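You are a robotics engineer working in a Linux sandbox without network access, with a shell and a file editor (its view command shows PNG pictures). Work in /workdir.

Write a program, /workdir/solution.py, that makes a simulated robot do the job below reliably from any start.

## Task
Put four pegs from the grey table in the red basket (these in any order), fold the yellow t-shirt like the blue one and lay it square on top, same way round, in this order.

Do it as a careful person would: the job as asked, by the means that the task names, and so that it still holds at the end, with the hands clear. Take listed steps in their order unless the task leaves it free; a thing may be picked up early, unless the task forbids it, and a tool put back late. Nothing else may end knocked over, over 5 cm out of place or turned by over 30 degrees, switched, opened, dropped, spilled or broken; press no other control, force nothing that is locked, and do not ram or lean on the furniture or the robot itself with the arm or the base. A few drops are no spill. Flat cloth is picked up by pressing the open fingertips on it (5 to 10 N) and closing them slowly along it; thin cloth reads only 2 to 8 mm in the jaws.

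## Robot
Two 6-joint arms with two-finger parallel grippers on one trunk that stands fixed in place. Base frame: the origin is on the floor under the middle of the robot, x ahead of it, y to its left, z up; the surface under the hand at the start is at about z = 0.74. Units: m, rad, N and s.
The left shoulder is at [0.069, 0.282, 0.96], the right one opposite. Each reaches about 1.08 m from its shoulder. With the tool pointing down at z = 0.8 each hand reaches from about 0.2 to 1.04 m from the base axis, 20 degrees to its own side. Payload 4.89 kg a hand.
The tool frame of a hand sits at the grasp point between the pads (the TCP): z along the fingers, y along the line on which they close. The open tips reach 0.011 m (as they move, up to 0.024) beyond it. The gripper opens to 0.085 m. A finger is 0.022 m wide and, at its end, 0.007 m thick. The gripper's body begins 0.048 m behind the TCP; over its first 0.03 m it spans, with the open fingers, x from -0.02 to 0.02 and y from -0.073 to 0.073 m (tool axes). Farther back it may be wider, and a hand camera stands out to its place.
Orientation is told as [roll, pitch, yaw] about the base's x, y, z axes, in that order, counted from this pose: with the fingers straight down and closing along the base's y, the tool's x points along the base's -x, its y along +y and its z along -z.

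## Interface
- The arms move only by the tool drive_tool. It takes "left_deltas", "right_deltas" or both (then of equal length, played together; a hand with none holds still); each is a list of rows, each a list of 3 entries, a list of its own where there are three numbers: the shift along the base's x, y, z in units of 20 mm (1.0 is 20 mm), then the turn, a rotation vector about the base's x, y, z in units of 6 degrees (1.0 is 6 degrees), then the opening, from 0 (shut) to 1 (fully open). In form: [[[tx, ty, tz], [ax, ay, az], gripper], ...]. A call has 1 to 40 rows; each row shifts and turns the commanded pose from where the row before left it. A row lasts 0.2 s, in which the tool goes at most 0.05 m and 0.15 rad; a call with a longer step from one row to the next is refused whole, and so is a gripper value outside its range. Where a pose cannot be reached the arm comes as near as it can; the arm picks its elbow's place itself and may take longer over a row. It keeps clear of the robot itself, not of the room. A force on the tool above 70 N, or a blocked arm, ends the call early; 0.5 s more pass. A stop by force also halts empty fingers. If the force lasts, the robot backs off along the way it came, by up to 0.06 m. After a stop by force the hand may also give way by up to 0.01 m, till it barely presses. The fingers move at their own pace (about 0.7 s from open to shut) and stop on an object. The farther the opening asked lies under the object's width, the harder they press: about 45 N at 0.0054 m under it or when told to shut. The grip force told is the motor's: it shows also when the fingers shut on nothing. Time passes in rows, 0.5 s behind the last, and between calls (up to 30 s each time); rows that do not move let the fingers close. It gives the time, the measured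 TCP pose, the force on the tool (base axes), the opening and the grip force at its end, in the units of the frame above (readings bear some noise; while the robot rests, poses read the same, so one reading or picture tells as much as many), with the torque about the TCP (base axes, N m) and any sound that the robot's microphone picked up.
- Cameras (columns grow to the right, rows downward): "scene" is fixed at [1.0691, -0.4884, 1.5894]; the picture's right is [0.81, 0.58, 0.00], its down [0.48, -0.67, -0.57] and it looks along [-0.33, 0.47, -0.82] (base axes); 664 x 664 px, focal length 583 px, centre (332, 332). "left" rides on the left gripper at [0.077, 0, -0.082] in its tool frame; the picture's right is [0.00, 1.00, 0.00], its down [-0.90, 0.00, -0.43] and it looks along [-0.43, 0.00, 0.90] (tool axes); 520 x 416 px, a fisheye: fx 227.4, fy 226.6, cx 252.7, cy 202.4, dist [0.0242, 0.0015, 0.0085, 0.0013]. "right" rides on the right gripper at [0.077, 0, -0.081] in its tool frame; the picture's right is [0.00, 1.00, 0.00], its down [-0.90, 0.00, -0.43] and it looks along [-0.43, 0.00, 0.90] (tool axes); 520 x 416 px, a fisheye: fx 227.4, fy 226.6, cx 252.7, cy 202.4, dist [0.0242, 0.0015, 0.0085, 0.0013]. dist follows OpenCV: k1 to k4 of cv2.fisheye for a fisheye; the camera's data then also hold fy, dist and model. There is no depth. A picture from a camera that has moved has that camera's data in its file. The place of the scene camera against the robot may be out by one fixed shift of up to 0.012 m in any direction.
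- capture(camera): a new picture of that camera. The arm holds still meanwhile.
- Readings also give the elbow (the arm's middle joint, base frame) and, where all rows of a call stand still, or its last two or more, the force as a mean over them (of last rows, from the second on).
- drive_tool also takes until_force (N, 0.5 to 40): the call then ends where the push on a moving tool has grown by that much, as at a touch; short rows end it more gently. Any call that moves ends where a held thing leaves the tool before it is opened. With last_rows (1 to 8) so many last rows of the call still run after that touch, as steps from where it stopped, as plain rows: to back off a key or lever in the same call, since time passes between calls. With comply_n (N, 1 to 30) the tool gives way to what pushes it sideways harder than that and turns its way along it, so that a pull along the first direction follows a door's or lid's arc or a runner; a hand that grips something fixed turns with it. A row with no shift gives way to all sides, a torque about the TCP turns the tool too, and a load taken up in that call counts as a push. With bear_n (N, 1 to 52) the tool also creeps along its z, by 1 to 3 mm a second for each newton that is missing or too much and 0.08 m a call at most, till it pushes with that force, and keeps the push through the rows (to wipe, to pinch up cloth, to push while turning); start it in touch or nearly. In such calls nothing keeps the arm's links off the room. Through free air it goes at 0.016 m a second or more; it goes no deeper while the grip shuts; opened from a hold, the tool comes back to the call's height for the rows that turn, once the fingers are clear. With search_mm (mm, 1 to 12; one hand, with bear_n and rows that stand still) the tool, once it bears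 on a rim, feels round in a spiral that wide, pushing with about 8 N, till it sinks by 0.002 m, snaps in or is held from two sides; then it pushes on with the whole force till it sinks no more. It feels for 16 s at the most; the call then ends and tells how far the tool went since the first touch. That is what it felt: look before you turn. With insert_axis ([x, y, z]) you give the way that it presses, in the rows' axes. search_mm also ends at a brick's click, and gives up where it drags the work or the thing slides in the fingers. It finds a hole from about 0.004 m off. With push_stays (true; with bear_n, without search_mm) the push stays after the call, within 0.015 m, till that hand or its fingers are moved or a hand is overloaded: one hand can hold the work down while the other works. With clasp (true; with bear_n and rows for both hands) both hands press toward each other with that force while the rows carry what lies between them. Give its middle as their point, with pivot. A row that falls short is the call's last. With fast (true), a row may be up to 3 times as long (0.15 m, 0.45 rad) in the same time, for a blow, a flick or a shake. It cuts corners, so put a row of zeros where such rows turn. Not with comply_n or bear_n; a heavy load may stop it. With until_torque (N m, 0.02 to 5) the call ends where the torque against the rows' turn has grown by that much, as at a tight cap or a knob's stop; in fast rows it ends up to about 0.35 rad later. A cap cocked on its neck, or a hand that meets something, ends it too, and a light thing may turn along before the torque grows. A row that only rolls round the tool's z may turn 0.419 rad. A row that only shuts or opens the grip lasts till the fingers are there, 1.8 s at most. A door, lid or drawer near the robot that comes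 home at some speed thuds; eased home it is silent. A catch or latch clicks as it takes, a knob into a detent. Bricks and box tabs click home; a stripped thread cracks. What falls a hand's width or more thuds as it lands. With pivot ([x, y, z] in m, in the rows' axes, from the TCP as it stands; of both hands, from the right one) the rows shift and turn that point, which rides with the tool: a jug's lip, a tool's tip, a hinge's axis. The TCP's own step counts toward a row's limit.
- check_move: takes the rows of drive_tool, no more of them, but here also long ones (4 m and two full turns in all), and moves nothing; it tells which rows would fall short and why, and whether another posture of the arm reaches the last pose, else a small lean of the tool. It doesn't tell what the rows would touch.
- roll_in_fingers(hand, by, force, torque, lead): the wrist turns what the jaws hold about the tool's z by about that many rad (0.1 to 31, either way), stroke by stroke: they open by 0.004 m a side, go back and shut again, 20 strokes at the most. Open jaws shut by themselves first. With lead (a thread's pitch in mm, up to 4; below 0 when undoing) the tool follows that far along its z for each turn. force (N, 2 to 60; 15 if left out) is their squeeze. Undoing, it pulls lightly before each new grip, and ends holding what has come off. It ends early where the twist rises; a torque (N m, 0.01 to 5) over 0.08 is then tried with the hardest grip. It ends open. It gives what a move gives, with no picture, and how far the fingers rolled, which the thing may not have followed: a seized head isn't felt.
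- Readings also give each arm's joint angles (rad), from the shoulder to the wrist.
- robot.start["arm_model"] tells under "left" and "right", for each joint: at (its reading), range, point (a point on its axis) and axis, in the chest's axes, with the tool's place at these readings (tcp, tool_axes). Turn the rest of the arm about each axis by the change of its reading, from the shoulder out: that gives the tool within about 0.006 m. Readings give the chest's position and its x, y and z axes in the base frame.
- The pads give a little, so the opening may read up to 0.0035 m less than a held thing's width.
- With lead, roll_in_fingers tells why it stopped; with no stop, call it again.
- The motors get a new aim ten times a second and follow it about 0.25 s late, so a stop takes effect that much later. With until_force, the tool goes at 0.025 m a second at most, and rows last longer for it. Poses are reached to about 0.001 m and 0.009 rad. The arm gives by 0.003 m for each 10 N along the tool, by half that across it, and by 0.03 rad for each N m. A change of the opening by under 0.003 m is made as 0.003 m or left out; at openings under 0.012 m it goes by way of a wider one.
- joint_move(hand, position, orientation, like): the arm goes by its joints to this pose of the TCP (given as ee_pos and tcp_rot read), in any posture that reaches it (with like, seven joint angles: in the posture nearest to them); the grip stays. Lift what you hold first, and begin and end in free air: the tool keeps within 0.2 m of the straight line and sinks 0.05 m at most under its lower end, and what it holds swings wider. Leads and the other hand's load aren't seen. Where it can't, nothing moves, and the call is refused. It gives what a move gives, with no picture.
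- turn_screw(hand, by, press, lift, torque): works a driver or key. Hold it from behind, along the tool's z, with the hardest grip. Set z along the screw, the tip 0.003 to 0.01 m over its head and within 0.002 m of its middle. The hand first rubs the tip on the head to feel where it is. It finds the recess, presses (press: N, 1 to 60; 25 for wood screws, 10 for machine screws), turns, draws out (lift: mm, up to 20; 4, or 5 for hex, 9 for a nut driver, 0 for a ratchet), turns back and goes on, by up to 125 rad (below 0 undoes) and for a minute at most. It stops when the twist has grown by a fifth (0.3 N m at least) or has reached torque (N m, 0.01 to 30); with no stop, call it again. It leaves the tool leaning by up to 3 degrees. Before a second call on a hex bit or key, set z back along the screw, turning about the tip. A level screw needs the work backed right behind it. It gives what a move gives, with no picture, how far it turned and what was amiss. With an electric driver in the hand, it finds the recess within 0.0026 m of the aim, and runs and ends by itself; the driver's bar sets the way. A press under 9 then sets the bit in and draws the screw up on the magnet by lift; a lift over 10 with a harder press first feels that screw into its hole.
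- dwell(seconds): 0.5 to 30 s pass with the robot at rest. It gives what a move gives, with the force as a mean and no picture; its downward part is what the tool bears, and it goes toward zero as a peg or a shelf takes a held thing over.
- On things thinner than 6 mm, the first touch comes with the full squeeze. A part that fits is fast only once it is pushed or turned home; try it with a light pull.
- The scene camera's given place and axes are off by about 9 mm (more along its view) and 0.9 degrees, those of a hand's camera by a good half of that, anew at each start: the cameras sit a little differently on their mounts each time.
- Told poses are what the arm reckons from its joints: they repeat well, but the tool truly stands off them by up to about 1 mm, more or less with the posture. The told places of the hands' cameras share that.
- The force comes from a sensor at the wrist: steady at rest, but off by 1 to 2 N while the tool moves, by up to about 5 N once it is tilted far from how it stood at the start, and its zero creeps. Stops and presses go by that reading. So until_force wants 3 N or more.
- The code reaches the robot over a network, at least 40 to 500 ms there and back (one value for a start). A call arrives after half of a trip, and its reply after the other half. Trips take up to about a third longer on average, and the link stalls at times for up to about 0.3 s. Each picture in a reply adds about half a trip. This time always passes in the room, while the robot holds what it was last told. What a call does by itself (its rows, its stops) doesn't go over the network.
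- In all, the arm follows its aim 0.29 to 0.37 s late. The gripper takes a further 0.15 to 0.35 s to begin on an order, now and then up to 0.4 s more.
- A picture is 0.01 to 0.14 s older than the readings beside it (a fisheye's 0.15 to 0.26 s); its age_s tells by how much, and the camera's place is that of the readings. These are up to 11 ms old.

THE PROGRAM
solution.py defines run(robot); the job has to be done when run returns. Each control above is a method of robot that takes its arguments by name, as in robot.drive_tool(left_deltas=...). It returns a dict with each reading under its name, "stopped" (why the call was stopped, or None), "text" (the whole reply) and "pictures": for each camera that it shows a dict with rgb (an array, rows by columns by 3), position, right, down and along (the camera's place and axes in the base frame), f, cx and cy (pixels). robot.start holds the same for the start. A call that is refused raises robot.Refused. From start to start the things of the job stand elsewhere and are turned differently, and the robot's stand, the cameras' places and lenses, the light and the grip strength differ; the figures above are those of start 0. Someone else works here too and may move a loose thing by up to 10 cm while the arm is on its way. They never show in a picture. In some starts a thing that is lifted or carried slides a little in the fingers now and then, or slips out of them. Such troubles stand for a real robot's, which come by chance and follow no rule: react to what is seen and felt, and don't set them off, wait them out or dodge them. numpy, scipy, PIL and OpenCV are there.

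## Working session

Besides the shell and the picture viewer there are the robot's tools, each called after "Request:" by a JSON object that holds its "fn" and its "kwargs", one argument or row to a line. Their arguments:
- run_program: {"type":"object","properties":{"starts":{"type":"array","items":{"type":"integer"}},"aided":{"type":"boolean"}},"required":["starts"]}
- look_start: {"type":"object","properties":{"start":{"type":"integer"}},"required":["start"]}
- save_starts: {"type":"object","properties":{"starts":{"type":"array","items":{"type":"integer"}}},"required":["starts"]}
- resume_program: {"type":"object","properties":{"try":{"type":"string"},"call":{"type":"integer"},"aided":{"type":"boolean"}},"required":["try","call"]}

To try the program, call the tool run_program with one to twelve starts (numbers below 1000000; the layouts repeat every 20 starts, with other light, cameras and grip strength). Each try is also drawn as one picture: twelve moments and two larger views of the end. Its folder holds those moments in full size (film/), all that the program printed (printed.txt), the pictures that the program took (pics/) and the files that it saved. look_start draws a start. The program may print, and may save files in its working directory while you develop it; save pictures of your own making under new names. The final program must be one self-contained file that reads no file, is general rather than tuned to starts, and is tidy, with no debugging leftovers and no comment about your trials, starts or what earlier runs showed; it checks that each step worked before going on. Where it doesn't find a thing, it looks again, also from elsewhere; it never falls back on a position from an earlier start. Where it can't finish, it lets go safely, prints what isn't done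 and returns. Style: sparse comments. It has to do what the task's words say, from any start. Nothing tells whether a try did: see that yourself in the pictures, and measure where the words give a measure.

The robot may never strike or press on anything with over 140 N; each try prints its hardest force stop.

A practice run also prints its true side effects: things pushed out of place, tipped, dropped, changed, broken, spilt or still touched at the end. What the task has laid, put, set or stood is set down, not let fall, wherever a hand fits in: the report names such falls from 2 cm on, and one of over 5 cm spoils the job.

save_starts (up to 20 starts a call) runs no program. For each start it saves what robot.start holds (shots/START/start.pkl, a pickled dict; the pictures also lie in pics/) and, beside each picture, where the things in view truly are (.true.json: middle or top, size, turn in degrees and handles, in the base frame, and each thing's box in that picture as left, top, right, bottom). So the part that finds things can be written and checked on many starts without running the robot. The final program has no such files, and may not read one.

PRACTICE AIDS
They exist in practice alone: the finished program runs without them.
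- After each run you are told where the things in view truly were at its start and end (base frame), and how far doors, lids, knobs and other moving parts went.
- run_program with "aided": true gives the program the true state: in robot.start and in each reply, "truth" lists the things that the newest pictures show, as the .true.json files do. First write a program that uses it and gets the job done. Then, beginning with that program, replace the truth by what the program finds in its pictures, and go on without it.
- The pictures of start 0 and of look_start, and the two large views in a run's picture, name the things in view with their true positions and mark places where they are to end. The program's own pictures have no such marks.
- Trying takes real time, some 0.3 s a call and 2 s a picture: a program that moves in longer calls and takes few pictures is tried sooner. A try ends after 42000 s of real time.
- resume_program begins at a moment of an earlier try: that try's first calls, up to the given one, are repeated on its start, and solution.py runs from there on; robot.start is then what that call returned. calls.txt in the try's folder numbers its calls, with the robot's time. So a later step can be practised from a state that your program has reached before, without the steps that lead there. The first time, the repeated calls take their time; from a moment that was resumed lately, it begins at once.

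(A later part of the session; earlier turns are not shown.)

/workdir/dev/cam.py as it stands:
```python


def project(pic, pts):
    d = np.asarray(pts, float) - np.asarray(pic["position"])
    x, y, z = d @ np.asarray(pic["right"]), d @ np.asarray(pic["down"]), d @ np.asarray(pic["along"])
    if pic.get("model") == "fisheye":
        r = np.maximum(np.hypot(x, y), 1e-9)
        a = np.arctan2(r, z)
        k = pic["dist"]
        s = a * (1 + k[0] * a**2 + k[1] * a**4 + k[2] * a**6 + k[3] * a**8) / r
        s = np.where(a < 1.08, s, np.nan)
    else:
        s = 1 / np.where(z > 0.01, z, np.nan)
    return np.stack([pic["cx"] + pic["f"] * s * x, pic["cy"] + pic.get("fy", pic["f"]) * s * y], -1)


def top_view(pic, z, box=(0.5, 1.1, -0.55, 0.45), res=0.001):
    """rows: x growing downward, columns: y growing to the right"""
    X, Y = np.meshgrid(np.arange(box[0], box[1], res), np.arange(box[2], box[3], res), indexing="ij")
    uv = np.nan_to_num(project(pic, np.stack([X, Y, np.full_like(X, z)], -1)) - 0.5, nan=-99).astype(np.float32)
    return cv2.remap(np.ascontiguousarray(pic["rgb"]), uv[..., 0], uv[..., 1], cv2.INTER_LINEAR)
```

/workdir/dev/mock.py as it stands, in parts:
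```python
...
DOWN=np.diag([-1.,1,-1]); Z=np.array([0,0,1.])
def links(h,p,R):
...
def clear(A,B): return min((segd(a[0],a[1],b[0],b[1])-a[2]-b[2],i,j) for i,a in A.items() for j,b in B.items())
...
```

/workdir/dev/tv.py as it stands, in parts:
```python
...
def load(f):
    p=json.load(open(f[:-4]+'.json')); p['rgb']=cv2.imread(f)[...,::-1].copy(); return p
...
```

```bash
cd /workdir; cat > dev/sim.py <<'E'
"""offline stand-in: python3 dev/sim.py START [-v] [key=value ...]"""
import sys,os,pickle,json,numpy as np,cv2
sys.path.insert(0,'/workdir/dev')
from mock import links,clear,DOWN,Rot
from cam import *  if False else None
E
cat > dev/sim.py <<'E'
"""offline stand-in: python3 dev/sim.py START [-v] [basket=dx,dy] [slip=n] [peg=dx,dy]"""
import sys,os,pickle,json,numpy as np,cv2
sys.path.insert(0,'/workdir/dev')
from mock import links,clear,DOWN,Rot
exec(open('/workdir/dev/cam.py').read())
OPT=dict(a.split('=') for a in sys.argv if '=' in a)
def rect(c,yaw,a,b):
    u=np.array([np.cos(np.radians(yaw)),np.sin(np.radians(yaw))]); v=np.array([-u[1],u[0]])
    return np.array([c+i*a/2*u+j*b/2*v for i,j in((1,1),(1,-1),(-1,-1),(-1,1))])
def dense(P): return np.vstack([np.linspace(a,b,max(2,int(np.linalg.norm(a-b)/0.004))) for a,b in zip(P,np.roll(P,-1,0))])
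def tipl(g): return np.interp(g,[0.02,0.04,0.06,0.085],[0.024,0.0225,0.019,0.011])
class Sim:
    class Refused(Exception): pass
    def __init__(s,n):
        s.start=pickle.load(open(f'/workdir/shots/{n}/start.pkl','rb')); s.r=dict(s.start); rng=np.random.default_rng(n)
        th=[t for c in('scene','left','right') for t in json.load(open(f'/workdir/shots/{n}/pics/000_{c}.true.json'))['things']]
        s.pegs=[]
        for t in th:
            if t['name']=='peg' and all(np.hypot(*(q[0]-t['centre'][:2]))>.005 for q in s.pegs): s.pegs.append([np.array(t['centre'][:2]),t['yaw'],0.756])
        s.basket=np.array([.725,.27]); s.pile=np.array([.716,-.37])
        half=[(.626,.136),(.83,.136),(.815,.175),(.888,.216),(.94,.13),(.978,.048),(.968,0)]
        P=np.array(half+[(x,-y) for x,y in half[::-1]])+(0,-.05); im=np.zeros((1300,1300),np.uint8); cv2.fillPoly(im,[np.round(P*1000+(0,650)).astype(np.int32)],1)
        s.cloth=(np.argwhere(im)[:,::-1]-(0,650))/1000; s.cz=.743
        s.p={h:np.array(s.r[h+'_ee_pos']) for h in('left','right')}; s.R={h:DOWN.copy() for h in s.p}; s.g={h:.085 for h in s.p}; s.n=0; s.held={}; s.grabs=0
        s.err={c:np.r_[rng.normal(0,.003,3),rng.normal(0,.005,3)]*(2 if c=='scene' else 1) for c in('left','right','scene')}; print({c:np.round(e,4) for c,e in s.err.items()})
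    def tip(s,h): return s.p[h]+tipl(s.g[h])*s.R[h][:,2]
    def support(s,q):
        if np.all(abs(q[:2]-s.basket)<(.055,.07)): return .748 if np.all(abs(q[:2]-s.basket)<(.03,.03)) else .79
        return .74
    def drive_tool(s,left_deltas=None,right_deltas=None,until_force=None,**k):
        rows={'left':left_deltas,'right':right_deltas}; n=len(left_deltas or right_deltas); assert 1<=n<=40
        if left_deltas and right_deltas: assert len(left_deltas)==len(right_deltas)
        mx={h:0 for h in rows}; cl=(9,); low=(9,); r=dict(s.r); stop=None; lets=[]
        for i in range(n):
            C={}
            for h in rows:
                if rows[h]:
                    t,w,g=rows[h][i]; t=np.array(t)*.02; w=np.radians(np.array(w)*6)
                    assert np.linalg.norm(t)<=.05 and np.linalg.norm(w)<=.15 and 0<=g<=1,(t,w,g)
                    s.p[h]=s.p[h]+t; s.R[h]=Rot.from_rotvec(w).as_matrix()@s.R[h]; s.g[h]=g*.085; q=s.tip(h)
                    yaw=np.degrees(np.arctan2(-s.R[h][0,1],s.R[h][1,1]))
                    if until_force and q[2]<s.support(q): stop='touch'
                    if g==0 and h not in s.held and q[2]<.76:
                        for pg in s.pegs:
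                            if np.linalg.norm(pg[0]-q[:2])<.012: s.held[h]=('peg',pg,pg[1]-yaw); s.grabs+=1; print('  grab peg off',np.round(pg[0]-q[:2],4),round((pg[1]-yaw+90)%180-90,1)); break
                        else:
                            if np.linalg.norm(s.cloth-q[:2],axis=1).min()<.005: s.held[h]=('cloth',q.copy(),yaw); s.grabs+=1
                        if s.grabs==1 and 'basket' in OPT: s.basket=s.basket+eval(OPT.pop('basket'))
                    if h in s.held and s.held[h][0]=='peg': s.held[h][1][:]=[q[:2],yaw+s.held[h][2],q[2]+.012]
                    slip=h in s.held and str(s.grabs)==OPT.get('slip') and q[2]>.80
                    if h in s.held and (g>0 or slip):
                        k=s.held.pop(h)
                        if slip: stop='slipped'; OPT.pop('slip')
                        if k[0]=='peg': print('  peg left at',np.round(q,3),round(k[1][1])); k[1][2]=.756
                        elif not slip: lets.append((k[1],q,yaw-k[2]))
                D,C[h]=links(h,s.p[h],s.R[h]); mx[h]=max(mx[h],D)
                for nm in('cam','link','box','w1','w2','w3'):
                    c=C[h][nm]; q=min(c[:2],key=lambda q:q[2])
                    if q[0]>0.56: low=min(low,(q[2]-c[2]-.74,h,nm))
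            cl=min(cl,clear(C['left'],C['right']))
            if stop: break
        if lets:
            a=np.mean([l[0][:2] for l in lets],0); b=np.mean([l[1][:2] for l in lets],0); print('  cloth',[(np.round(l[0],3),np.round(l[1],3)) for l in lets])
            if abs((lets[0][2]+180)%360-180)>120 and np.linalg.norm(a-b)>.2:
                R=Rot.from_euler('z',lets[0][2],degrees=True).as_matrix()[:2,:2]; s.cloth=(s.cloth-a)@R.T+b; s.cz=.795
            elif np.linalg.norm(a-b)>.03:
                d=(a-b)/np.linalg.norm(a-b); o=(s.cloth-(a+b)/2)@d+(.009 if abs(d[1])>.5 else .013); s.cloth=s.cloth-2*np.maximum(o,0)[:,None]*d; s.cz+=.004
        for h in rows:
            r[h+'_ee_pos']=list(s.p[h]); r[h+'_tcp_rot']=list(Rot.from_matrix(s.R[h]@DOWN).as_euler('xyz')); r[h+'_ft_force']=[0,0,6. if s.tip(h)[2]<0.748 else 0]
            r[h+'_finger_gap']=s.g[h] if h not in s.held else .021 if s.held[h][0]=='peg' else .004
        r['clock']=round(r['clock']+n*.2+.7,1); r['stopped']=stop; s.r=r; s.n+=1
        flag='!!' if max(mx.values())>.812 or cl[0]<.02 or low[0]<.005 else '  '
        if flag=='!!' or '-v' in sys.argv: print(f"{flag} call {s.n} t={r['clock']} n={n} reach L{mx['left']:.3f} R{mx['right']:.3f} clear {cl[0]:.3f} {cl[1:]} low {low[0]:.3f} {low[1:]} at {np.round(s.tip('left'),3)} {np.round(s.tip('right'),3)}")
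        return r
    def capture(s,camera):
        s.n+=1; pic=dict(s.start['pictures'][camera])
        if camera!='scene':
            R=s.R[camera]; a=np.radians(25.4); pic.update(position=list(s.p[camera]+R@[.077,0,-.082]),right=list(R[:,1]),down=list(R@[-np.cos(a),0,-np.sin(a)]),along=list(R@[-np.sin(a),0,np.cos(a)]))
        C=np.array([pic['right'],pic['down'],pic['along']]).T; e=s.err[camera]; C2=C@Rot.from_rotvec(e[3:]).as_matrix()
        true=dict(pic,position=pic['position']+C@e[:3],right=C2[:,0],down=C2[:,1],along=C2[:,2])
        im=np.full(pic['rgb'].shape,165,np.uint8)
        def draw(P,z,col,line=False):
            P=dense(P); uv=project(true,np.c_[P,np.full(len(P),z)]); uv=uv[np.isfinite(uv).all(1)]
            if len(uv)>2:
                uv=[np.round((uv-.5)*16).astype(np.int32)]
                cv2.polylines(im,uv,True,col,1,cv2.LINE_AA,4) if line else cv2.fillPoly(im,uv,col,cv2.LINE_8,4)
        m=np.zeros((1300,1300),np.uint8); ij=np.round(s.cloth*1000+(0,650)).astype(int); m[ij[:,1],ij[:,0]]=1
        c=max(cv2.findContours(cv2.morphologyEx(m,cv2.MORPH_CLOSE,np.ones((3,3))),0,2)[0],key=len)[:,0]
        items=[((c-(0,650))/1000,s.cz,(220,190,60)),(rect(s.basket,94,.14,.11),.79,(210,55,45)),(rect(s.pile,1,.178,.163),.772,(40,80,150))]
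        items+=[(rect(q[0],q[1],.084,.022),q[2]-.004,(110,50,150)) for q in s.pegs]
        for P,z,col in sorted(items,key=lambda t:t[1]):
            draw(P,z,col)
            if col==(40,80,150):
                for r in(.03,.04): draw(np.array([s.pile+(.08-r*np.sin(a),1.2*r*np.cos(a)) for a in np.linspace(0,np.pi,9)]),.778,(25,50,100),True)
        pic['rgb']=im; s.r=dict(s.r,clock=s.r['clock']+.3); return {'pictures':{camera:pic}}
    def check_move(s,left_deltas=None,right_deltas=None):
        h='left' if left_deltas else 'right'; t,w,g=(left_deltas or right_deltas)[0]
        D=links(h,s.p[h]+np.array(t)*.02,Rot.from_rotvec(np.radians(np.array(w)*6)).as_matrix()@s.R[h])[0]
        return {'text':'ok'} if D<.817 else {'text':'short',h+' hand would fall short':1}
    def dwell(s,seconds): return s.r
if __name__=='__main__':
    os.chdir('/tmp'); ns={}; exec(compile(open('/workdir/solution.py').read(),'solution.py','exec'),ns); m=Sim(int(sys.argv[1])); ns['run'](m); print('clock',m.r['clock'],'calls',m.n)
E
time python3 dev/sim.py 0; grep -v check /tmp/log.txt | cut -c1-200 | head -30
```

```text
{'left': array([ 0.0004, -0.0004,  0.0019,  0.0005, -0.0027,  0.0018]), 'right': array([ 0.0039,  0.0028, -0.0021, -0.0063, -0.0031,  0.0002]), 'scene': array([-0.014 , -0.0013, -0.0075, -0.0073, -0.0054, -0.0032])}
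  grab peg off [-0.0006  0.0003] -0.0
  peg left at [0.709 0.269 0.749] -86
  grab peg off [-0.0001  0.0005] -0.3
  peg left at [0.741 0.271 0.749] -86
  grab peg off [-0.001  -0.0006] -0.0
  peg left at [0.713 0.269 0.749] 95
  grab peg off [-0.0006 -0.0002] 0.0
  peg left at [0.737 0.271 0.749] 93
pegs 4
clock 172.00000000000003 calls 90
[   0] calibrated: (np.float64(0.0010291351300715683), {'left': array([-0.0006, -0.0001,  0.0022,  0.0017, -0.0005,  0.0024]), 'right': array([ 0.0041,  0.003 , -0.0017, -0.0054, -0.0036,  0.0004])}) 
[   0] basket: (array([0.7251, 0.2698]), 3.964655637741089, array([0.1108, 0.1408]), np.float64(0.79), np.float64(0.012072049054675524)) |   23.6 l[0.803  0.2487 0.98  ] g0.0850 F0.0 r[ 0.58 -0.48  1.
[   1] peg: (array([0.8422, 0.2955]), np.float64(11.219683238043473), array([0.0835, 0.0228])) |   30.0 l[0.8539 0.3153 0.875 ] g0.0600 F0.0 r[ 0.58 -0.48  1.  ] g0.0850 F0.0
[   1] peg: (array([0.8426, 0.2957]), np.float64(11.027656538558887), array([0.0845, 0.0228])) |   31.6 l[0.8422 0.2955 0.875 ] g0.0600 F0.0 r[ 0.58 -0.48  1.  ] g0.0850 F0.0
[   1] odd: {'stopped': 'touch'} |   38.5 l[0.8426 0.2957 0.7397] g0.0360 F6.0 r[ 0.58 -0.48  1.  ] g0.0850 F0.0
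[   1] touch: True |   38.5 l[0.8426 0.2957 0.7397] g0.0360 F6.0 r[ 0.58 -0.48  1.  ] g0.0850 F0.0
[   1] picked: 0 |   41.3 l[0.8426 0.2957 0.8151] g0.0210 F0.0 r[ 0.58 -0.48  1.  ] g0.0850 F0.0
[   1] in place: (np.int64(6867), np.int64(0)) | 
[   1] odd: {'stopped': 'touch'} |   52.5 l[0.7092 0.2687 0.7477] g0.0210 F6.0 r[ 0.58 -0.48  1.  ] g0.0850 F0.0
[   1] touch: True |   52.5 l[0.7092 0.2687 0.7477] g0.0210 F6.0 r[ 0.58 -0.48  1.  ] g0.0850 F0.0
[   1] peg: (array([0.9072, 0.2213]), np.float64(-25.767451290880615), array([0.0838, 0.0228])) |   63.2 l[0.9187 0.2399 0.875 ] g0.0600 F0.0 r[ 0.58 -0.48  1.  ] g0.0850 F0.0
[   1] peg: (array([0.9071, 0.2215]), np.float64(-25.71678409170829), array([0.083 , 0.0228])) |   64.8 l[0.9072 0.2213 0.875 ] g0.0600 F0.0 r[ 0.58 -0.48  1.  ] g0.0850 F0.0
[   1] odd: {'stopped': 'touch'} |   71.7 l[0.9071 0.2215 0.7397] g0.0360 F6.0 r[ 0.58 -0.48  1.  ] g0.0850 F0.0
[   1] touch: True |   71.7 l[0.9071 0.2215 0.7397] g0.0360 F6.0 r[ 0.58 -0.48  1.  ] g0.0850 F0.0
[   1] picked: 0 |   74.5 l[0.9071 0.2215 0.8151] g0.0210 F0.0 r[ 0.58 -0.48  1.  ] g0.0850 F0.0
[   1] in place: (np.int64(6868), np.int64(0)) | 
[   1] odd: {'stopped': 'touch'} |   84.7 l[0.7411 0.2709 0.7477] g0.0210 F6.0 r[ 0.58 -0.48  1.  ] g0.0850 F0.0
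[   1] touch: True |   84.7 l[0.7411 0.2709 0.7477] g0.0210 F6.0 r[ 0.58 -0.48  1.  ] g0.0850 F0.0
[   1] peg: (array([ 0.9472, -0.2963]), np.float64(27.34176326113254), array([0.0842, 0.0231])) |   95.2 l[0.58 0.48 1.  ] g0.0850 F0.0 r[ 0.9101 -0.3032  0.8652] g0.0600 F0.0
[   1] peg: (array([ 0.947 , -0.2964]), np.float64(27.01217415489694), array([0.0837, 0.0229])) |   96.8 l[0.58 0.48 1.  ] g0.0850 F0.0 r[ 0.9023 -0.3196  0.8652] g0.0600 F0.0
[   2] odd: {'stopped': 'touch'} |  103.7 l[0.58 0.48 1.  ] g0.0850 F0.0 r[ 0.947  -0.2964  0.7397] g0.0360 F6.0
[   2] touch: True |  103.7 l[0.58 0.48 1.  ] g0.0850 F0.0 r[ 0.947  -0.2964  0.7397] g0.0360 F6.0
[   2] picked: 22 |  106.5 l[0.58 0.48 1.  ] g0.0850 F0.0 r[ 0.947  -0.2964  0.8151] g0.0210 F0.0
[   2] in place: (np.int64(9101), np.int64(0)) | 
[   2] odd: {'stopped': 'touch'} |  118.5 l[0.58 0.48 1.  ] g0.0850 F0.0 r[0.7131 0.269  0.7477] g0.0210 F6.0
[   2] touch: True |  118.5 l[0.58 0.48 1.  ] g0.0850 F0.0 r[0.7131 0.269  0.7477] g0.0210 F6.0
[   2] peg: (array([ 0.8958, -0.4277]), np.float64(23.773528089074944), array([0.0839, 0.0229])) |  130.0 l[0.58 0.48 1.  ] g0.0850 F0.0 r[ 0.8574 -0.4307  0.8652] g0.0600 F0.0
[   2] peg: (array([ 0.8956, -0.4278]), np.float64(23.98111115554275), array([0.0839, 0.023 ])) |  131.6 l[0.58 0.48 1.  ] g0.0850 F0.0 r[ 0.8496 -0.4481  0.8652] g0.0600 F0.0
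[   2] odd: {'stopped': 'touch'} |  138.5 l[0.58 0.48 1.  ] g0.0850 F0.0 r[ 0.8956 -0.4278  0.7397] g0.0360 F6.0
[   2] touch: True |  138.5 l[0.58 0.48 1.  ] g0.0850 F0.0 r[ 0.8956 -0.4278  0.7397] g0.0360 F6.0
real	0m3.973s
user	0m4.215s
sys	0m0.173s
```

Request:
{"fn": "run_program", "kwargs": {
  "starts": [2,4,9,18,19,7]
}}

```text
start 2: the program ran to its end; ended at 173 s after 113 calls; force stops 0; side effects: none; picture: runs/006_start2/film.png
truly, at the start (base frame, m): peg middle [0.922, -0.355, 0.748], turned -7.0 degrees; basket top [0.725, 0.27, 0.744], turned -86.0 degrees; peg middle [0.964, 0.254, 0.748], turned -3.0 degrees; peg middle [0.741, 0.143, 0.748], turned -3.0 degrees; peg middle [0.917, -0.305, 0.748], turned -10.0 degrees; yellow t-shirt middle [0.814, -0.05, 0.742], its own corners (two of the hem, then the upper outer ends) [[0.631, -0.185, 0.742], [0.632, 0.084, 0.745], [0.901, 0.159, 0.743], [0.901, -0.259, 0.743]], the middle of its top edge [0.974, -0.05, 0.742], 100% lying open; red basket middle [0.725, 0.27, 0.765], turned -86.0 degrees; peg jaw middle [0.745, 0.155, 0.748], turned to -0.0 degrees (shut 0.0, open 17.0); peg jaw middle [0.968, 0.265, 0.748], turned to -0.0 degrees (shut 0.0, open 17.0)
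truly, at the end (base frame, m): peg middle [0.695, 0.271, 0.752], turned -84.0 degrees; basket top [0.725, 0.27, 0.744], turned -86.0 degrees; peg middle [0.737, 0.275, 0.752], turned -87.0 degrees; peg middle [0.743, 0.269, 0.768], turned 92.0 degrees; yellow t-shirt middle [0.814, -0.05, 0.742], its own corners (two of the hem, then the upper outer ends) [[0.631, -0.185, 0.742], [0.632, 0.084, 0.745], [0.901, 0.159, 0.743], [0.901, -0.259, 0.743]], the middle of its top edge [0.974, -0.05, 0.742], 100% lying open; peg jaw middle [0.731, 0.272, 0.768], turned to -0.0 degrees (shut 0.0, open 17.0); folded blue t-shirt middle [0.718, -0.367, 0.77], turned -89.0 degrees; peg jaw middle [0.72, 0.268, 0.759], turned to -0.0 degrees (shut 0.0, open 17.0); peg jaw middle [0.748, 0.273, 0.752], turned to -0.0 degrees (shut 0.0, open 17.0); red basket middle [0.725, 0.27, 0.765], turned -86.0 degrees; folded green t-shirt middle [0.727, -0.375, 0.75], turned -91.0 degrees; peg jaw middle [0.707, 0.269, 0.752], turned to -0.0 degrees (shut 0.0, open 17.0)
truly, parts that move: peg jaw turns from 0 (shut) to 17 (open) degrees: -0 at the start, -0 to 4.2 on the way, 4.2 at the end; peg jaw turns from 0 (shut) to 17 (open) degrees: -0 at the start, -0 to -0 on the way, -0 at the end; peg jaw turns from 0 (shut) to 17 (open) degrees: -0 at the start, -0 to -0 on the way, -0 at the end; peg jaw turns from 0 (shut) to 17 (open) degrees: -0 at the start, -0 to -0 on the way, -0 at the end; peg jaw turns from 0 (shut) to 17 (open) degrees: -0 at the start, -0 to -0 on the way, -0 at the end; peg jaw turns from 0 (shut) to 17 (open) degrees: 5 at the start, 5 to 5 on the way, 5 at the end; peg jaw turns from 0 (shut) to 17 (open) degrees: 5.1 at the start, 5.1 to 5.1 on the way, 5.1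 at the end; peg jaw turns from 0 (shut) to 17 (open) degrees: 5.1 at the start, 5.1 to 5.1 on the way, 5.1 at the end
pegs 4

start 4: the program ran to its end; ended at 177 s after 108 calls; force stops 0; side effects: none; picture: runs/006_start4/film.png
truly, at the start (base frame, m): peg middle [0.968, -0.423, 0.748], turned -29.0 degrees; basket top [0.725, 0.27, 0.744], turned -86.0 degrees; peg middle [0.93, 0.316, 0.748], turned -3.0 degrees; peg middle [0.876, 0.206, 0.748], turned -10.0 degrees; peg middle [0.98, -0.346, 0.748], turned 6.0 degrees; yellow t-shirt middle [0.814, -0.05, 0.742], its own corners (two of the hem, then the upper outer ends) [[0.631, -0.185, 0.742], [0.632, 0.084, 0.745], [0.901, 0.159, 0.743], [0.901, -0.259, 0.743]], the middle of its top edge [0.974, -0.05, 0.742], 100% lying open; folded blue t-shirt middle [0.718, -0.367, 0.77], turned -89.0 degrees; folded green t-shirt middle [0.727, -0.375, 0.75], turned -91.0 degrees; red basket middle [0.725, 0.27, 0.765], turned -86.0 degrees; peg jaw middle [0.982, -0.334, 0.748], turned to -0.0 degrees (shut 0.0, open 17.0); peg jaw middle [0.881, 0.216, 0.748], turned to -0.0 degrees (shut 0.0, open 17.0); peg jaw middle [0.977, -0.414, 0.748], turned to -0.0 degrees (shut 0.0, open 17.0); peg jaw middle [0.934, 0.327, 0.748], turned to -0.0 degrees (shut 0.0, open 17.0)
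truly, at the end (base frame, m): peg middle [0.696, 0.272, 0.752], turned -82.0 degrees; basket top [0.725, 0.27, 0.744], turned -86.0 degrees; peg middle [0.736, 0.274, 0.752], turned -86.0 degrees; peg middle [0.724, 0.266, 0.747], turned 97.0 degrees; peg middle [0.743, 0.267, 0.769], turned 91.0 degrees; yellow t-shirt middle [0.814, -0.05, 0.742], its own corners (two of the hem, then the upper outer ends) [[0.631, -0.185, 0.742], [0.632, 0.084, 0.745], [0.901, 0.159, 0.743], [0.901, -0.259, 0.743]], the middle of its top edge [0.974, -0.05, 0.742], 100% lying open; peg jaw middle [0.732, 0.27, 0.771], turned to -0.0 degrees (shut 0.0, open 17.0); folded blue t-shirt middle [0.718, -0.367, 0.77], turned -89.0 degrees; peg jaw middle [0.723, 0.27, 0.759], turned to -0.0 degrees (shut 0.0, open 17.0); peg jaw middle [0.748, 0.272, 0.752], turned to -0.0 degrees (shut 0.0, open 17.0); red basket middle [0.725, 0.27, 0.765], turned -86.0 degrees; folded green t-shirt middle [0.727, -0.375, 0.75], turned -91.0 degrees; peg jaw middle [0.708, 0.27, 0.752], turned to -0.0 degrees (shut 0.0, open 17.0)
truly, parts that move: peg jaw turns from 0 (shut) to 17 (open) degrees: -0 at the start, -0 to -0 on the way, -0 at the end; peg jaw turns from 0 (shut) to 17 (open) degrees: -0 at the start, -0 to -0 on the way, -0 at the end; peg jaw turns from 0 (shut) to 17 (open) degrees: -0 at the start, -0 to -0 on the way, -0 at the end; peg jaw turns from 0 (shut) to 17 (open) degrees: -0 at the start, -0 to -0 on the way, -0 at the end; peg jaw turns from 0 (shut) to 17 (open) degrees: 1.5 at the start, 1.5 to 1.5 on the way, 1.5 at the end; peg jaw turns from 0 (shut) to 17 (open) degrees: 1.5 at the start, 1.5 to 1.5 on the way, 1.5 at the end; peg jaw turns from 0 (shut) to 17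 (open) degrees: 1.3 at the start, 1.3 to 1.3 on the way, 1.3 at the end; peg jaw turns from 0 (shut) to 17 (open) degrees: 1.3 at the start, 1.3 to 1.3 on the way, 1.3 at the end
pegs 4

start 9: the program ran to its end; ended at 178 s after 114 calls; force stops 0; side effects: none; picture: runs/006_start9/film.png
truly, at the start (base frame, m): peg middle [0.907, -0.445, 0.748], turned -39.0 degrees; basket top [0.725, 0.27, 0.744], turned -86.0 degrees; peg middle [0.897, -0.311, 0.748], turned 44.0 degrees; peg middle [0.93, 0.217, 0.748], turned 30.0 degrees; peg middle [0.778, 0.165, 0.748], turned -9.0 degrees; yellow t-shirt middle [0.814, -0.05, 0.742], its own corners (two of the hem, then the upper outer ends) [[0.631, -0.185, 0.742], [0.632, 0.084, 0.745], [0.901, 0.159, 0.743], [0.901, -0.259, 0.743]], the middle of its top edge [0.974, -0.05, 0.742], 100% lying open; red basket middle [0.725, 0.27, 0.765], turned -86.0 degrees; peg jaw middle [0.783, 0.176, 0.748], turned to -0.0 degrees (shut 0.0, open 17.0); folded blue t-shirt middle [0.718, -0.367, 0.77], turned -89.0 degrees; peg jaw middle [0.927, 0.228, 0.748], turned to -0.0 degrees (shut 0.0, open 17.0); folded green t-shirt middle [0.727, -0.375, 0.75], turned -91.0 degrees
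truly, at the end (base frame, m): peg middle [0.695, 0.272, 0.752], turned -84.0 degrees; basket top [0.725, 0.27, 0.744], turned -86.0 degrees; peg middle [0.718, 0.266, 0.747], turned 92.0 degrees; peg middle [0.74, 0.267, 0.769], turned 88.0 degrees; yellow t-shirt middle [0.814, -0.05, 0.742], its own corners (two of the hem, then the upper outer ends) [[0.631, -0.185, 0.742], [0.632, 0.084, 0.745], [0.901, 0.159, 0.743], [0.901, -0.259, 0.743]], the middle of its top edge [0.974, -0.05, 0.742], 100% lying open; peg jaw middle [0.729, 0.271, 0.771], turned to -0.0 degrees (shut 0.0, open 17.0); folded blue t-shirt middle [0.718, -0.367, 0.77], turned -89.0 degrees; peg jaw middle [0.746, 0.271, 0.752], turned to -0.0 degrees (shut 0.0, open 17.0); red basket middle [0.725, 0.27, 0.765], turned -86.0 degrees; peg jaw middle [0.718, 0.27, 0.759], turned to -0.0 degrees (shut 0.0, open 17.0); folded green t-shirt middle [0.727, -0.375, 0.75], turned -91.0 degrees; peg jaw middle [0.706, 0.27, 0.752], turned to -0.0 degrees (shut 0.0, open 17.0)
truly, parts that move: peg jaw turns from 0 (shut) to 17 (open) degrees: -0 at the start, -0 to -0 on the way, -0 at the end; peg jaw turns from 0 (shut) to 17 (open) degrees: -0 at the start, -0 to -0 on the way, -0 at the end; peg jaw turns from 0 (shut) to 17 (open) degrees: -0 at the start, -0 to -0 on the way, -0 at the end; peg jaw turns from 0 (shut) to 17 (open) degrees: -0 at the start, -0 to -0 on the way, -0 at the end; peg jaw turns from 0 (shut) to 17 (open) degrees: 4.2 at the start, 4.2 to 4.2 on the way, 4.2 at the end; peg jaw turns from 0 (shut) to 17 (open) degrees: 4.2 at the start, 4.2 to 4.2 on the way, 4.2 at the end; peg jaw turns from 0 (shut) to 17 (open) degrees: 4.1 at the start, 4.1 to 4.1 on the way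, 4.1 at the end; peg jaw turns from 0 (shut) to 17 (open) degrees: 4.2 at the start, 4.2 to 4.2 on the way, 4.2 at the end
pegs 4

start 18: the program crashed; ended at 40 s after 29 calls; force stops 0; side effects: none; picture: runs/006_start18/film.png
truly, at the start (base frame, m): peg middle [0.876, 0.19, 0.748], turned -6.0 degrees; basket top [0.725, 0.27, 0.744], turned -86.0 degrees; peg middle [0.878, 0.229, 0.748], turned -8.0 degrees; peg middle [0.889, -0.424, 0.748], turned -38.0 degrees; peg middle [0.953, -0.339, 0.748], turned 49.0 degrees; yellow t-shirt middle [0.814, -0.05, 0.742], its own corners (two of the hem, then the upper outer ends) [[0.631, -0.185, 0.742], [0.632, 0.084, 0.745], [0.901, 0.159, 0.743], [0.901, -0.259, 0.743]], the middle of its top edge [0.974, -0.05, 0.742], 100% lying open; red basket middle [0.725, 0.27, 0.765], turned -86.0 degrees; folded blue t-shirt middle [0.718, -0.367, 0.77], turned -89.0 degrees; folded green t-shirt middle [0.727, -0.375, 0.75], turned -91.0 degrees; peg jaw middle [0.883, 0.24, 0.748], turned to -0.0 degrees (shut 0.0, open 17.0); peg jaw middle [0.88, 0.201, 0.748], turned to -0.0 degrees (shut 0.0, open 17.0); peg jaw middle [0.899, -0.417, 0.748], turned to -0.0 degrees (shut 0.0, open 17.0); peg jaw middle [0.946, -0.329, 0.748], turned to -0.0 degrees (shut 0.0, open 17.0)
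truly, at the end (base frame, m): peg middle [0.876, 0.19, 0.748], turned -6.0 degrees; basket top [0.725, 0.27, 0.744], turned -86.0 degrees; peg middle [0.878, 0.229, 0.748], turned -8.0 degrees; peg middle [0.889, -0.424, 0.748], turned -38.0 degrees; peg middle [0.953, -0.339, 0.748], turned 49.0 degrees; yellow t-shirt middle [0.814, -0.05, 0.742], its own corners (two of the hem, then the upper outer ends) [[0.631, -0.185, 0.742], [0.632, 0.084, 0.745], [0.901, 0.159, 0.743], [0.901, -0.259, 0.743]], the middle of its top edge [0.974, -0.05, 0.742], 100% lying open; red basket middle [0.725, 0.27, 0.765], turned -86.0 degrees; peg jaw middle [0.88, 0.201, 0.748], turned to -0.0 degrees (shut 0.0, open 17.0); peg jaw middle [0.883, 0.24, 0.748], turned to -0.0 degrees (shut 0.0, open 17.0); folded blue t-shirt middle [0.718, -0.367, 0.77], turned -89.0 degrees; folded green t-shirt middle [0.727, -0.375, 0.75], turned -91.0 degrees; peg jaw middle [0.899, -0.417, 0.748], turned to -0.0 degrees (shut 0.0, open 17.0)
truly, parts that move: peg jaw turns from 0 (shut) to 17 (open) degrees: -0 at the start, -0 to -0 on the way, -0 at the end; peg jaw turns from 0 (shut) to 17 (open) degrees: -0 at the start, -0 to -0 on the way, -0 at the end; peg jaw turns from 0 (shut) to 17 (open) degrees: -0 at the start, -0 to -0 on the way, -0 at the end; peg jaw turns from 0 (shut) to 17 (open) degrees: -0 at the start, -0 to -0 on the way, -0 at the end; peg jaw turns from 0 (shut) to 17 (open) degrees: -0 at the start, -0 to -0 on the way, -0 at the end
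Traceback (most recent call last):
  File "solution.py", line 578, in run
    print("pegs", clear_pegs(rig))
                  ~~~~~~~~~~^^^^^
  File "solution.py", line 532, in clear_pegs
    basket, count = find_basket(rig), 0
                    ~~~~~~~~~~~^^^^^
  File "solution.py", line 400, in find_basket
    basket, _ = measure_box(rig, "red", "basket")
                ~~~~~~~~~~~^^^^^^^^^^^^^^^^^^^^^^
  File "solution.py", line 348, in measure_box
    raise Unfinished(f"the {name} could not be measured")
<run_path>.Unfinished: the basket could not be measured

start 19: the program ran to its end; ended at 168 s after 114 calls; force stops 0; side effects: none; picture: runs/006_start19/film.png
truly, at the start (base frame, m): peg middle [0.95, -0.357, 0.748], turned 5.0 degrees; basket top [0.725, 0.27, 0.744], turned -86.0 degrees; peg middle [0.885, 0.328, 0.748], turned -6.0 degrees; peg middle [0.751, 0.139, 0.748], turned -42.0 degrees; peg middle [0.949, -0.302, 0.748], turned 17.0 degrees; yellow t-shirt middle [0.814, -0.05, 0.742], its own corners (two of the hem, then the upper outer ends) [[0.631, -0.185, 0.742], [0.632, 0.084, 0.745], [0.901, 0.159, 0.743], [0.901, -0.259, 0.743]], the middle of its top edge [0.974, -0.05, 0.742], 100% lying open; red basket middle [0.725, 0.27, 0.765], turned -86.0 degrees; peg jaw middle [0.761, 0.145, 0.748], turned to -0.0 degrees (shut 0.0, open 17.0); peg jaw middle [0.889, 0.339, 0.748], turned to -0.0 degrees (shut 0.0, open 17.0)
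truly, at the end (base frame, m): peg middle [0.698, 0.27, 0.752], turned -82.0 degrees; basket top [0.725, 0.27, 0.744], turned -86.0 degrees; peg middle [0.723, 0.267, 0.747], turned 97.0 degrees; peg middle [0.746, 0.267, 0.768], turned 86.0 degrees; yellow t-shirt middle [0.814, -0.05, 0.742], its own corners (two of the hem, then the upper outer ends) [[0.631, -0.185, 0.742], [0.632, 0.084, 0.745], [0.901, 0.159, 0.743], [0.901, -0.259, 0.743]], the middle of its top edge [0.974, -0.05, 0.742], 100% lying open; peg jaw middle [0.735, 0.271, 0.771], turned to -0.0 degrees (shut 0.0, open 17.0); peg jaw middle [0.752, 0.27, 0.752], turned to -0.0 degrees (shut 0.0, open 17.0); folded blue t-shirt middle [0.715, -0.379, 0.77], turned -90.0 degrees; peg jaw middle [0.723, 0.271, 0.759], turned to -0.0 degrees (shut 0.0, open 17.0); red basket middle [0.725, 0.27, 0.765], turned -86.0 degrees; peg jaw middle [0.71, 0.269, 0.752], turned to -0.0 degrees (shut 0.0, open 17.0); folded green t-shirt middle [0.724, -0.388, 0.75], turned -92.0 degrees
truly, parts that move: peg jaw turns from 0 (shut) to 17 (open) degrees: -0 at the start, -0 to -0 on the way, -0 at the end; peg jaw turns from 0 (shut) to 17 (open) degrees: -0 at the start, -0 to -0 on the way, -0 at the end; peg jaw turns from 0 (shut) to 17 (open) degrees: -0 at the start, -0 to -0 on the way, -0 at the end; peg jaw turns from 0 (shut) to 17 (open) degrees: -0 at the start, -0 to 4.5 on the way, 4.5 at the end; peg jaw turns from 0 (shut) to 17 (open) degrees: -0 at the start, -0 to 3.9 on the way, 3.9 at the end; peg jaw turns from 0 (shut) to 17 (open) degrees: 5.1 at the start, 5.1 to 5.1 on the way, 5.1 at the end; peg jaw turns from 0 (shut) to 17 (open) degrees: 5.1 at the start, 5.1 to 5.1 on the way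, 5.1 at the end; peg jaw turns from 0 (shut) to 17 (open) degrees: 4.6 at the start, 4.6 to 4.6 on the way, 4.6 at the end
pegs 4

start 7: the program crashed; ended at 47 s after 29 calls; force stops 0; side effects: none; picture: runs/006_start7/film.png
truly, at the start (base frame, m): peg middle [0.765, -0.223, 0.748], turned 44.0 degrees; basket top [0.725, 0.27, 0.744], turned -86.0 degrees; peg middle [0.95, -0.42, 0.748], turned -39.0 degrees; peg middle [0.915, 0.3, 0.748], turned -2.0 degrees; peg middle [0.954, 0.216, 0.748], turned -11.0 degrees; yellow t-shirt middle [0.814, -0.05, 0.742], its own corners (two of the hem, then the upper outer ends) [[0.631, -0.185, 0.742], [0.632, 0.084, 0.745], [0.901, 0.159, 0.743], [0.901, -0.259, 0.743]], the middle of its top edge [0.974, -0.05, 0.742], 100% lying open; folded blue t-shirt middle [0.717, -0.388, 0.77], turned -90.0 degrees; red basket middle [0.725, 0.27, 0.765], turned -86.0 degrees; peg jaw middle [0.759, -0.212, 0.748], turned to -0.0 degrees (shut 0.0, open 17.0); folded green t-shirt middle [0.726, -0.397, 0.75], turned -92.0 degrees; peg jaw middle [0.918, 0.312, 0.748], turned to -0.0 degrees (shut 0.0, open 17.0); peg jaw middle [0.959, 0.227, 0.748], turned to -0.0 degrees (shut 0.0, open 17.0); peg jaw middle [0.96, -0.413, 0.748], turned to -0.0 degrees (shut 0.0, open 17.0)
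truly, at the end (base frame, m): peg middle [0.765, -0.223, 0.748], turned 44.0 degrees; basket top [0.725, 0.27, 0.744], turned -86.0 degrees; peg middle [0.95, -0.42, 0.748], turned -39.0 degrees; peg middle [0.915, 0.3, 0.748], turned -2.0 degrees; peg middle [0.954, 0.216, 0.748], turned -11.0 degrees; yellow t-shirt middle [0.814, -0.05, 0.742], its own corners (two of the hem, then the upper outer ends) [[0.631, -0.185, 0.742], [0.632, 0.084, 0.745], [0.901, 0.159, 0.743], [0.901, -0.259, 0.743]], the middle of its top edge [0.974, -0.05, 0.742], 100% lying open; red basket middle [0.725, 0.27, 0.765], turned -86.0 degrees; peg jaw middle [0.959, 0.227, 0.748], turned to -0.0 degrees (shut 0.0, open 17.0); folded blue t-shirt middle [0.717, -0.388, 0.77], turned -90.0 degrees; peg jaw middle [0.918, 0.312, 0.748], turned to -0.0 degrees (shut 0.0, open 17.0); folded green t-shirt middle [0.726, -0.397, 0.75], turned -92.0 degrees; peg jaw middle [0.759, -0.212, 0.748], turned to -0.0 degrees (shut 0.0, open 17.0)
truly, parts that move: peg jaw turns from 0 (shut) to 17 (open) degrees: -0 at the start, -0 to -0 on the way, -0 at the end; peg jaw turns from 0 (shut) to 17 (open) degrees: -0 at the start, -0 to -0 on the way, -0 at the end; peg jaw turns from 0 (shut) to 17 (open) degrees: -0 at the start, -0 to -0 on the way, -0 at the end; peg jaw turns from 0 (shut) to 17 (open) degrees: -0 at the start, -0 to -0 on the way, -0 at the end; peg jaw turns from 0 (shut) to 17 (open) degrees: -0 at the start, -0 to -0 on the way, -0 at the end
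Traceback (most recent call last):
  File "solution.py", line 578, in run
    print("pegs", clear_pegs(rig))
                  ~~~~~~~~~~^^^^^
  File "solution.py", line 532, in clear_pegs
    basket, count = find_basket(rig), 0
                    ~~~~~~~~~~~^^^^^
  File "solution.py", line 400, in find_basket
    basket, _ = measure_box(rig, "red", "basket")
                ~~~~~~~~~~~^^^^^^^^^^^^^^^^^^^^^^
  File "solution.py", line 348, in measure_box
    raise Unfinished(f"the {name} could not be measured")
<run_path>.Unfinished: the basket could not be measured
```

```bash
cd /workdir; grep -v -e check -e odd runs/006_start2/log.txt | sed 's/np.float64//g; s/array//g; s/np.int64//g' | cut -c1-210; grep -h -e calibrated -e basket -e pile runs/006_*/log.txt | sed 's/np.float64//g; s/array//g' | cut -c1-170; grep -h -e check runs/006_start4/log.txt | sed -n '1p;12,14p' | cut -c1-420; grep -h odd runs/006_*/log.txt | cut -c1-150 | sed -n '1,3p'; grep -h odd runs/006_*/log.txt | grep -c reach; ls runs/006_start2/pics | grep png | tr '\n' ' '; python3 dev/multi.py 006 18,7,2 260 1 2 4 6 9 10
```

```text
[   0] calibrated: ((0.0011370099942905336), {'left': ([ 0.0058,  0.0004, -0.0094,  0.0009, -0.0043, -0.0015]), 'right': ([ 0.0013,  0.0045, -0.0006,  0.0106, -0.0001,  0.0078])}) |   14.7 l[0.8113 0.1203 0.959
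[  37] basket: (([0.7259, 0.2704]), 3.576333522796631, ([0.109 , 0.1413]), (0.788), (0.09887563884156729)) |   24.2 l[0.799  0.2341 0.98  ] g0.0851 F0.1 r[ 0.5797 -0.4806  1.0003] g0.0851 F0.4
[  66] peg: (([0.9684, 0.2606]), (-3.278760971763404), ([0.0816, 0.0212])) |   32.9 l[0.9429 0.2748 0.8718] g0.0595 F0.1 r[ 0.5797 -0.4805  1.0005] g0.0851 F0.3
[  74] peg: (([0.9683, 0.2604]), (-3.7656170257465647), ([0.0807, 0.0211])) |   34.8 l[0.9408 0.2627 0.8715] g0.0595 F0.0 r[ 0.5796 -0.4806  1.0006] g0.0851 F0.4
[  93] touch: True |   41.2 l[0.9683 0.2604 0.7424] g0.0364 F0.8 r[ 0.5797 -0.4804  1.0006] g0.0851 F0.3
[ 103] picked: 12 |   44.1 l[0.9685 0.2604 0.813 ] g0.0185 F-0.3 r[ 0.5798 -0.4803  1.0005] g0.0851 F0.3
[ 117] in place: ((7480), (0)) | 
[ 139] touch: True |   53.8 l[0.7106 0.2696 0.7516] g0.0185 F1.8 r[ 0.5797 -0.4804  1.0006] g0.0851 F0.6
[ 181] peg: (([0.7445, 0.1501]), (-3.1623363318387874), ([0.0801, 0.0213])) |   66.4 l[0.7434 0.1407 0.8717] g0.0592 F-0.7 r[ 0.5798 -0.4805  1.0005] g0.0851 F0.3
[ 190] peg: (([0.7452, 0.15  ]), (-3.4413399101248388), ([0.0803, 0.0212])) |   68.5 l[0.7449 0.1496 0.8757] g0.0592 F0.1 r[ 0.5797 -0.4803  1.0007] g0.0851 F0.6
[ 208] touch: True |   75.1 l[0.745  0.1493 0.7401] g0.0364 F0.8 r[ 0.5798 -0.4802  1.0007] g0.0851 F0.5
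[ 223] picked: 0 |   78.6 l[0.7444 0.15   0.8127] g0.0185 F-0.5 r[ 0.5798 -0.4802  1.0007] g0.0851 F0.4
[ 239] in place: ((5490), (27)) | 
[ 263] touch: True |   88.3 l[0.7426 0.2719 0.7496] g0.0185 F0.3 r[ 0.5798 -0.4803  1.0007] g0.0851 F0.7
[ 307] peg: (([ 0.9201, -0.3003]), (-10.732538119508263), ([0.087, 0.022])) |  100.4 l[0.5804 0.4795 1.0002] g0.0851 F-0.2 r[ 0.8692 -0.2786  0.8652] g0.0605 F-0.5
[ 314] peg: (([ 0.9208, -0.3   ]), (-10.031877959844053), ([0.0848, 0.0217])) |  102.2 l[0.5805 0.4793 1.0002] g0.0851 F-0.3 r[ 0.8705 -0.2915  0.8657] g0.0605 F-0.6
[ 331] touch: True |  108.4 l[0.5805 0.4793 1.0002] g0.0851 F-0.3 r[ 0.9205 -0.2997  0.7443] g0.0364 F0.9
[ 342] picked: 22 |  111.3 l[0.5805 0.4792 1.0002] g0.0851 F-0.2 r[ 0.9198 -0.2997  0.8134] g0.0178 F-0.8
[ 365] in place: ((6919), (34)) | 
[ 385] touch: True |  121.1 l[0.5805 0.4792 1.0002] g0.0851 F-0.1 r[0.7141 0.2696 0.7676] g0.0185 F3.0
[ 433] peg: (([ 0.9234, -0.3496]), (-8.179930111051249), ([0.0848, 0.0218])) |  134.8 l[0.5803 0.4792 1.0005] g0.0851 F0.3 r[ 0.8948 -0.3344  0.8713] g0.0595 F0.2
[ 453] touch: True |  141.2 l[0.5804 0.4792 1.0005] g0.0851 F0.0 r[ 0.9236 -0.3488  0.7423] g0.0364 F1.4
[ 469] picked: 12 |  144.7 l[0.5804 0.4791 1.0005] g0.0851 F0.2 r[ 0.924  -0.3487  0.8122] g0.0178 F-0.4
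[ 489] in place: ((5526), (35)) | 
[ 511] touch: True |  154.4 l[0.5804 0.4793 1.0004] g0.0851 F0.4 r[0.7383 0.2708 0.7731] g0.0185 F3.2
[ 556] pile: (([ 0.7169, -0.3663]), 0.0, ([0.166, 0.157]), (0.77), (0.021504065040650406)) |  168.3 l[0.5804 0.4792 1.0005] g0.0851 F-0.2 r[ 0.7907 -0.4088  0.9801] g0.0851 F0.2
[   0] calibrated: ((0.001104613936495213), {'left': ([ 0.0013, -0.0002,  0.0008, -0.0014, -0.0039, -0.0072]), 'right': ([-0.0034, -0.001 ,  0.0047,  0.0061,  0.0002, -0.
[   0] calibrated: ((0.0011154029367407476), {'left': ([ 0.0052,  0.0014, -0.0073, -0.0005, -0.0117, -0.0013]), 'right': ([-0.0011,  0.0005, -0.0042,  0.0092, -0.0113,  0
[  34] basket: (([0.7262, 0.2694]), 3.814074993133545, ([0.1133, 0.1439]), (0.788), (0.019827370527895922)) |   23.5 l[0.8001 0.2459 0.9801] g0.0851 F0.1 r[ 0.5793 -0.479
[ 540] pile: (([ 0.7137, -0.3788]), 0.0, ([0.167, 0.156]), (0.77), (0.022423897118671657)) |  163.5 l[0.5797 0.4801 1.0002] g0.0848 F-0.1 r[ 0.7957 -0.4146  0.9805] g0.08
[   0] calibrated: ((0.0011370099942905336), {'left': ([ 0.0058,  0.0004, -0.0094,  0.0009, -0.0043, -0.0015]), 'right': ([ 0.0013,  0.0045, -0.0006,  0.0106, -0.0001,  0
[  37] basket: (([0.7259, 0.2704]), 3.576333522796631, ([0.109 , 0.1413]), (0.788), (0.09887563884156729)) |   24.2 l[0.799  0.2341 0.98  ] g0.0851 F0.1 r[ 0.5797 -0.4806
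[ 556] pile: (([ 0.7169, -0.3663]), 0.0, ([0.166, 0.157]), (0.77), (0.021504065040650406)) |  168.3 l[0.5804 0.4792 1.0005] g0.0851 F-0.2 r[ 0.7907 -0.4088  0.9801] g0.08
[   0] calibrated: ((0.000891502932209104), {'left': ([ 0.006 ,  0.0012, -0.0011,  0.0025, -0.0107,  0.0044]), 'right': ([-0.0022,  0.0003, -0.0027, -0.0001,  0.0017,  0.
[  38] basket: (([0.7253, 0.2696]), 3.708428382873535, ([0.1099, 0.1412]), (0.788), (0.10318488713087363)) |   25.0 l[0.7791 0.2227 0.9799] g0.0853 F0.1 r[ 0.5803 -0.4806
[ 562] pile: (([ 0.716 , -0.3663]), 0.0, ([0.165, 0.156]), (0.772), (0.01921570244525999)) |  171.6 l[0.5805 0.4793 1.0006] g0.0853 F-0.1 r[ 0.7906 -0.4083  0.98  ] g0.08
[   0] calibrated: ((0.0012337765702307923), {'left': ([ 0.0052, -0.0021,  0.0105,  0.0072, -0.0126, -0.0076]), 'right': ([ 0.0025,  0.0042, -0.0021,  0.0068, -0.0075,  0
[   0] calibrated: ((0.0010898580046286436), {'left': ([-0.0016, -0.0004, -0.0009,  0.0169, -0.0004, -0.0123]), 'right': ([-0.0018,  0.0001,  0.0001,  0.0093,  0.0079,  0
[  33] basket: (([0.7237, 0.2704]), 3.5447659492492676, ([0.1091, 0.1399]), (0.788), (0.10902224776290945)) |   25.2 l[0.7864 0.2406 0.9799] g0.0851 F0.3 r[ 0.5791 -0.480
[ 566] pile: (([ 0.7156, -0.3673]), 0.0, ([0.166, 0.156]), (0.774), (0.018231202930161734)) |  172.8 l[0.58   0.4788 0.9999] g0.0851 F0.3 r[ 0.7804 -0.4054  0.98  ] g0.08
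[  51] check: ('left', array([  0.709,   0.269,   0.813, -86.292,  -8.782,  -0.569,   0.   ]), 'every row is in reach') |   28.6 l[0.5799 0.4797 1.0001] g0.0853 F-0.1 r[ 0.5805 -0.4802  0.9998] g0.0853 F-0.1
[ 294] check: ('right', array([ 0.713,  0.269,  0.813, 93.708, -6.586, -0.427,  0.   ]), 'right hand would fall short: row 1 (row 1: joint 3 at its end (1 is at the shoulder); short by 0.083 m and 0.175 rad; no clear posture reaches the last pose from here)') |   96.3 l[0.5804 0.4795 1.0006] g0.0853 F0.1 r[ 0.5803 -0.4804  0.9998] g0.0853 F-0.1
[ 295] check: ('right', array([ 0.713,  0.269,  0.813, 93.708, -7.362, 11.548,  0.   ]), 'right hand would fall short: row 1 (row 1: joint 3 at its end (1 is at the shoulder); short by 0.035 m and 0.07 rad; no clear posture reaches the last pose from here; it does with the tool turned by [0.384, -0.332, -0.122] rad about the base axes)') |   96.3 l[0.5804 0.4795 1.0006] g0.0853 F0.1 r[ 0.5803 -0.4804  0.9998] g0.0853
[ 295] check: ('right', array([ 0.713,  0.269,  0.813, 93.708, -8.009, 21.527,  0.   ]), 'every row is in reach') |   96.3 l[0.5804 0.4795 1.0006] g0.0853 F0.1 r[ 0.5803 -0.4804  0.9998] g0.0853 F-0.1
[  83] odd: {'stopped': "stopped in row 21 (left hand): the force on the tool changed by as much as was asked; the commanded pose now lies on the row'
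[ 134] odd: {'stopped': "stopped in row 23 (left hand): the force on the tool changed by as much as was asked; the commanded pose now lies on the row'
[ 196] odd: {'stopped': "stopped in row 21 (left hand): the force on the tool changed by as much as was asked; the commanded pose now lies on the row'
0
000_left.png 000_right.png 000_scene.png 002_scene.png 004_left.png 005_right.png 008_left.png 009_right.png 011_left.png 012_right.png 015_scene.png 017_left.png 019_left.png 022_scene.png 031_left.png 035_left.png 043_left.png 051_scene.png 058_left.png 062_left.png 070_left.png 078_scene.png 085_right.png 089_right.png 097_right.png 105_scene.png 112_right.png 120_right.png 127_scene.png 129_right.png 131_right.png 134_left.png 135_right.png 
```

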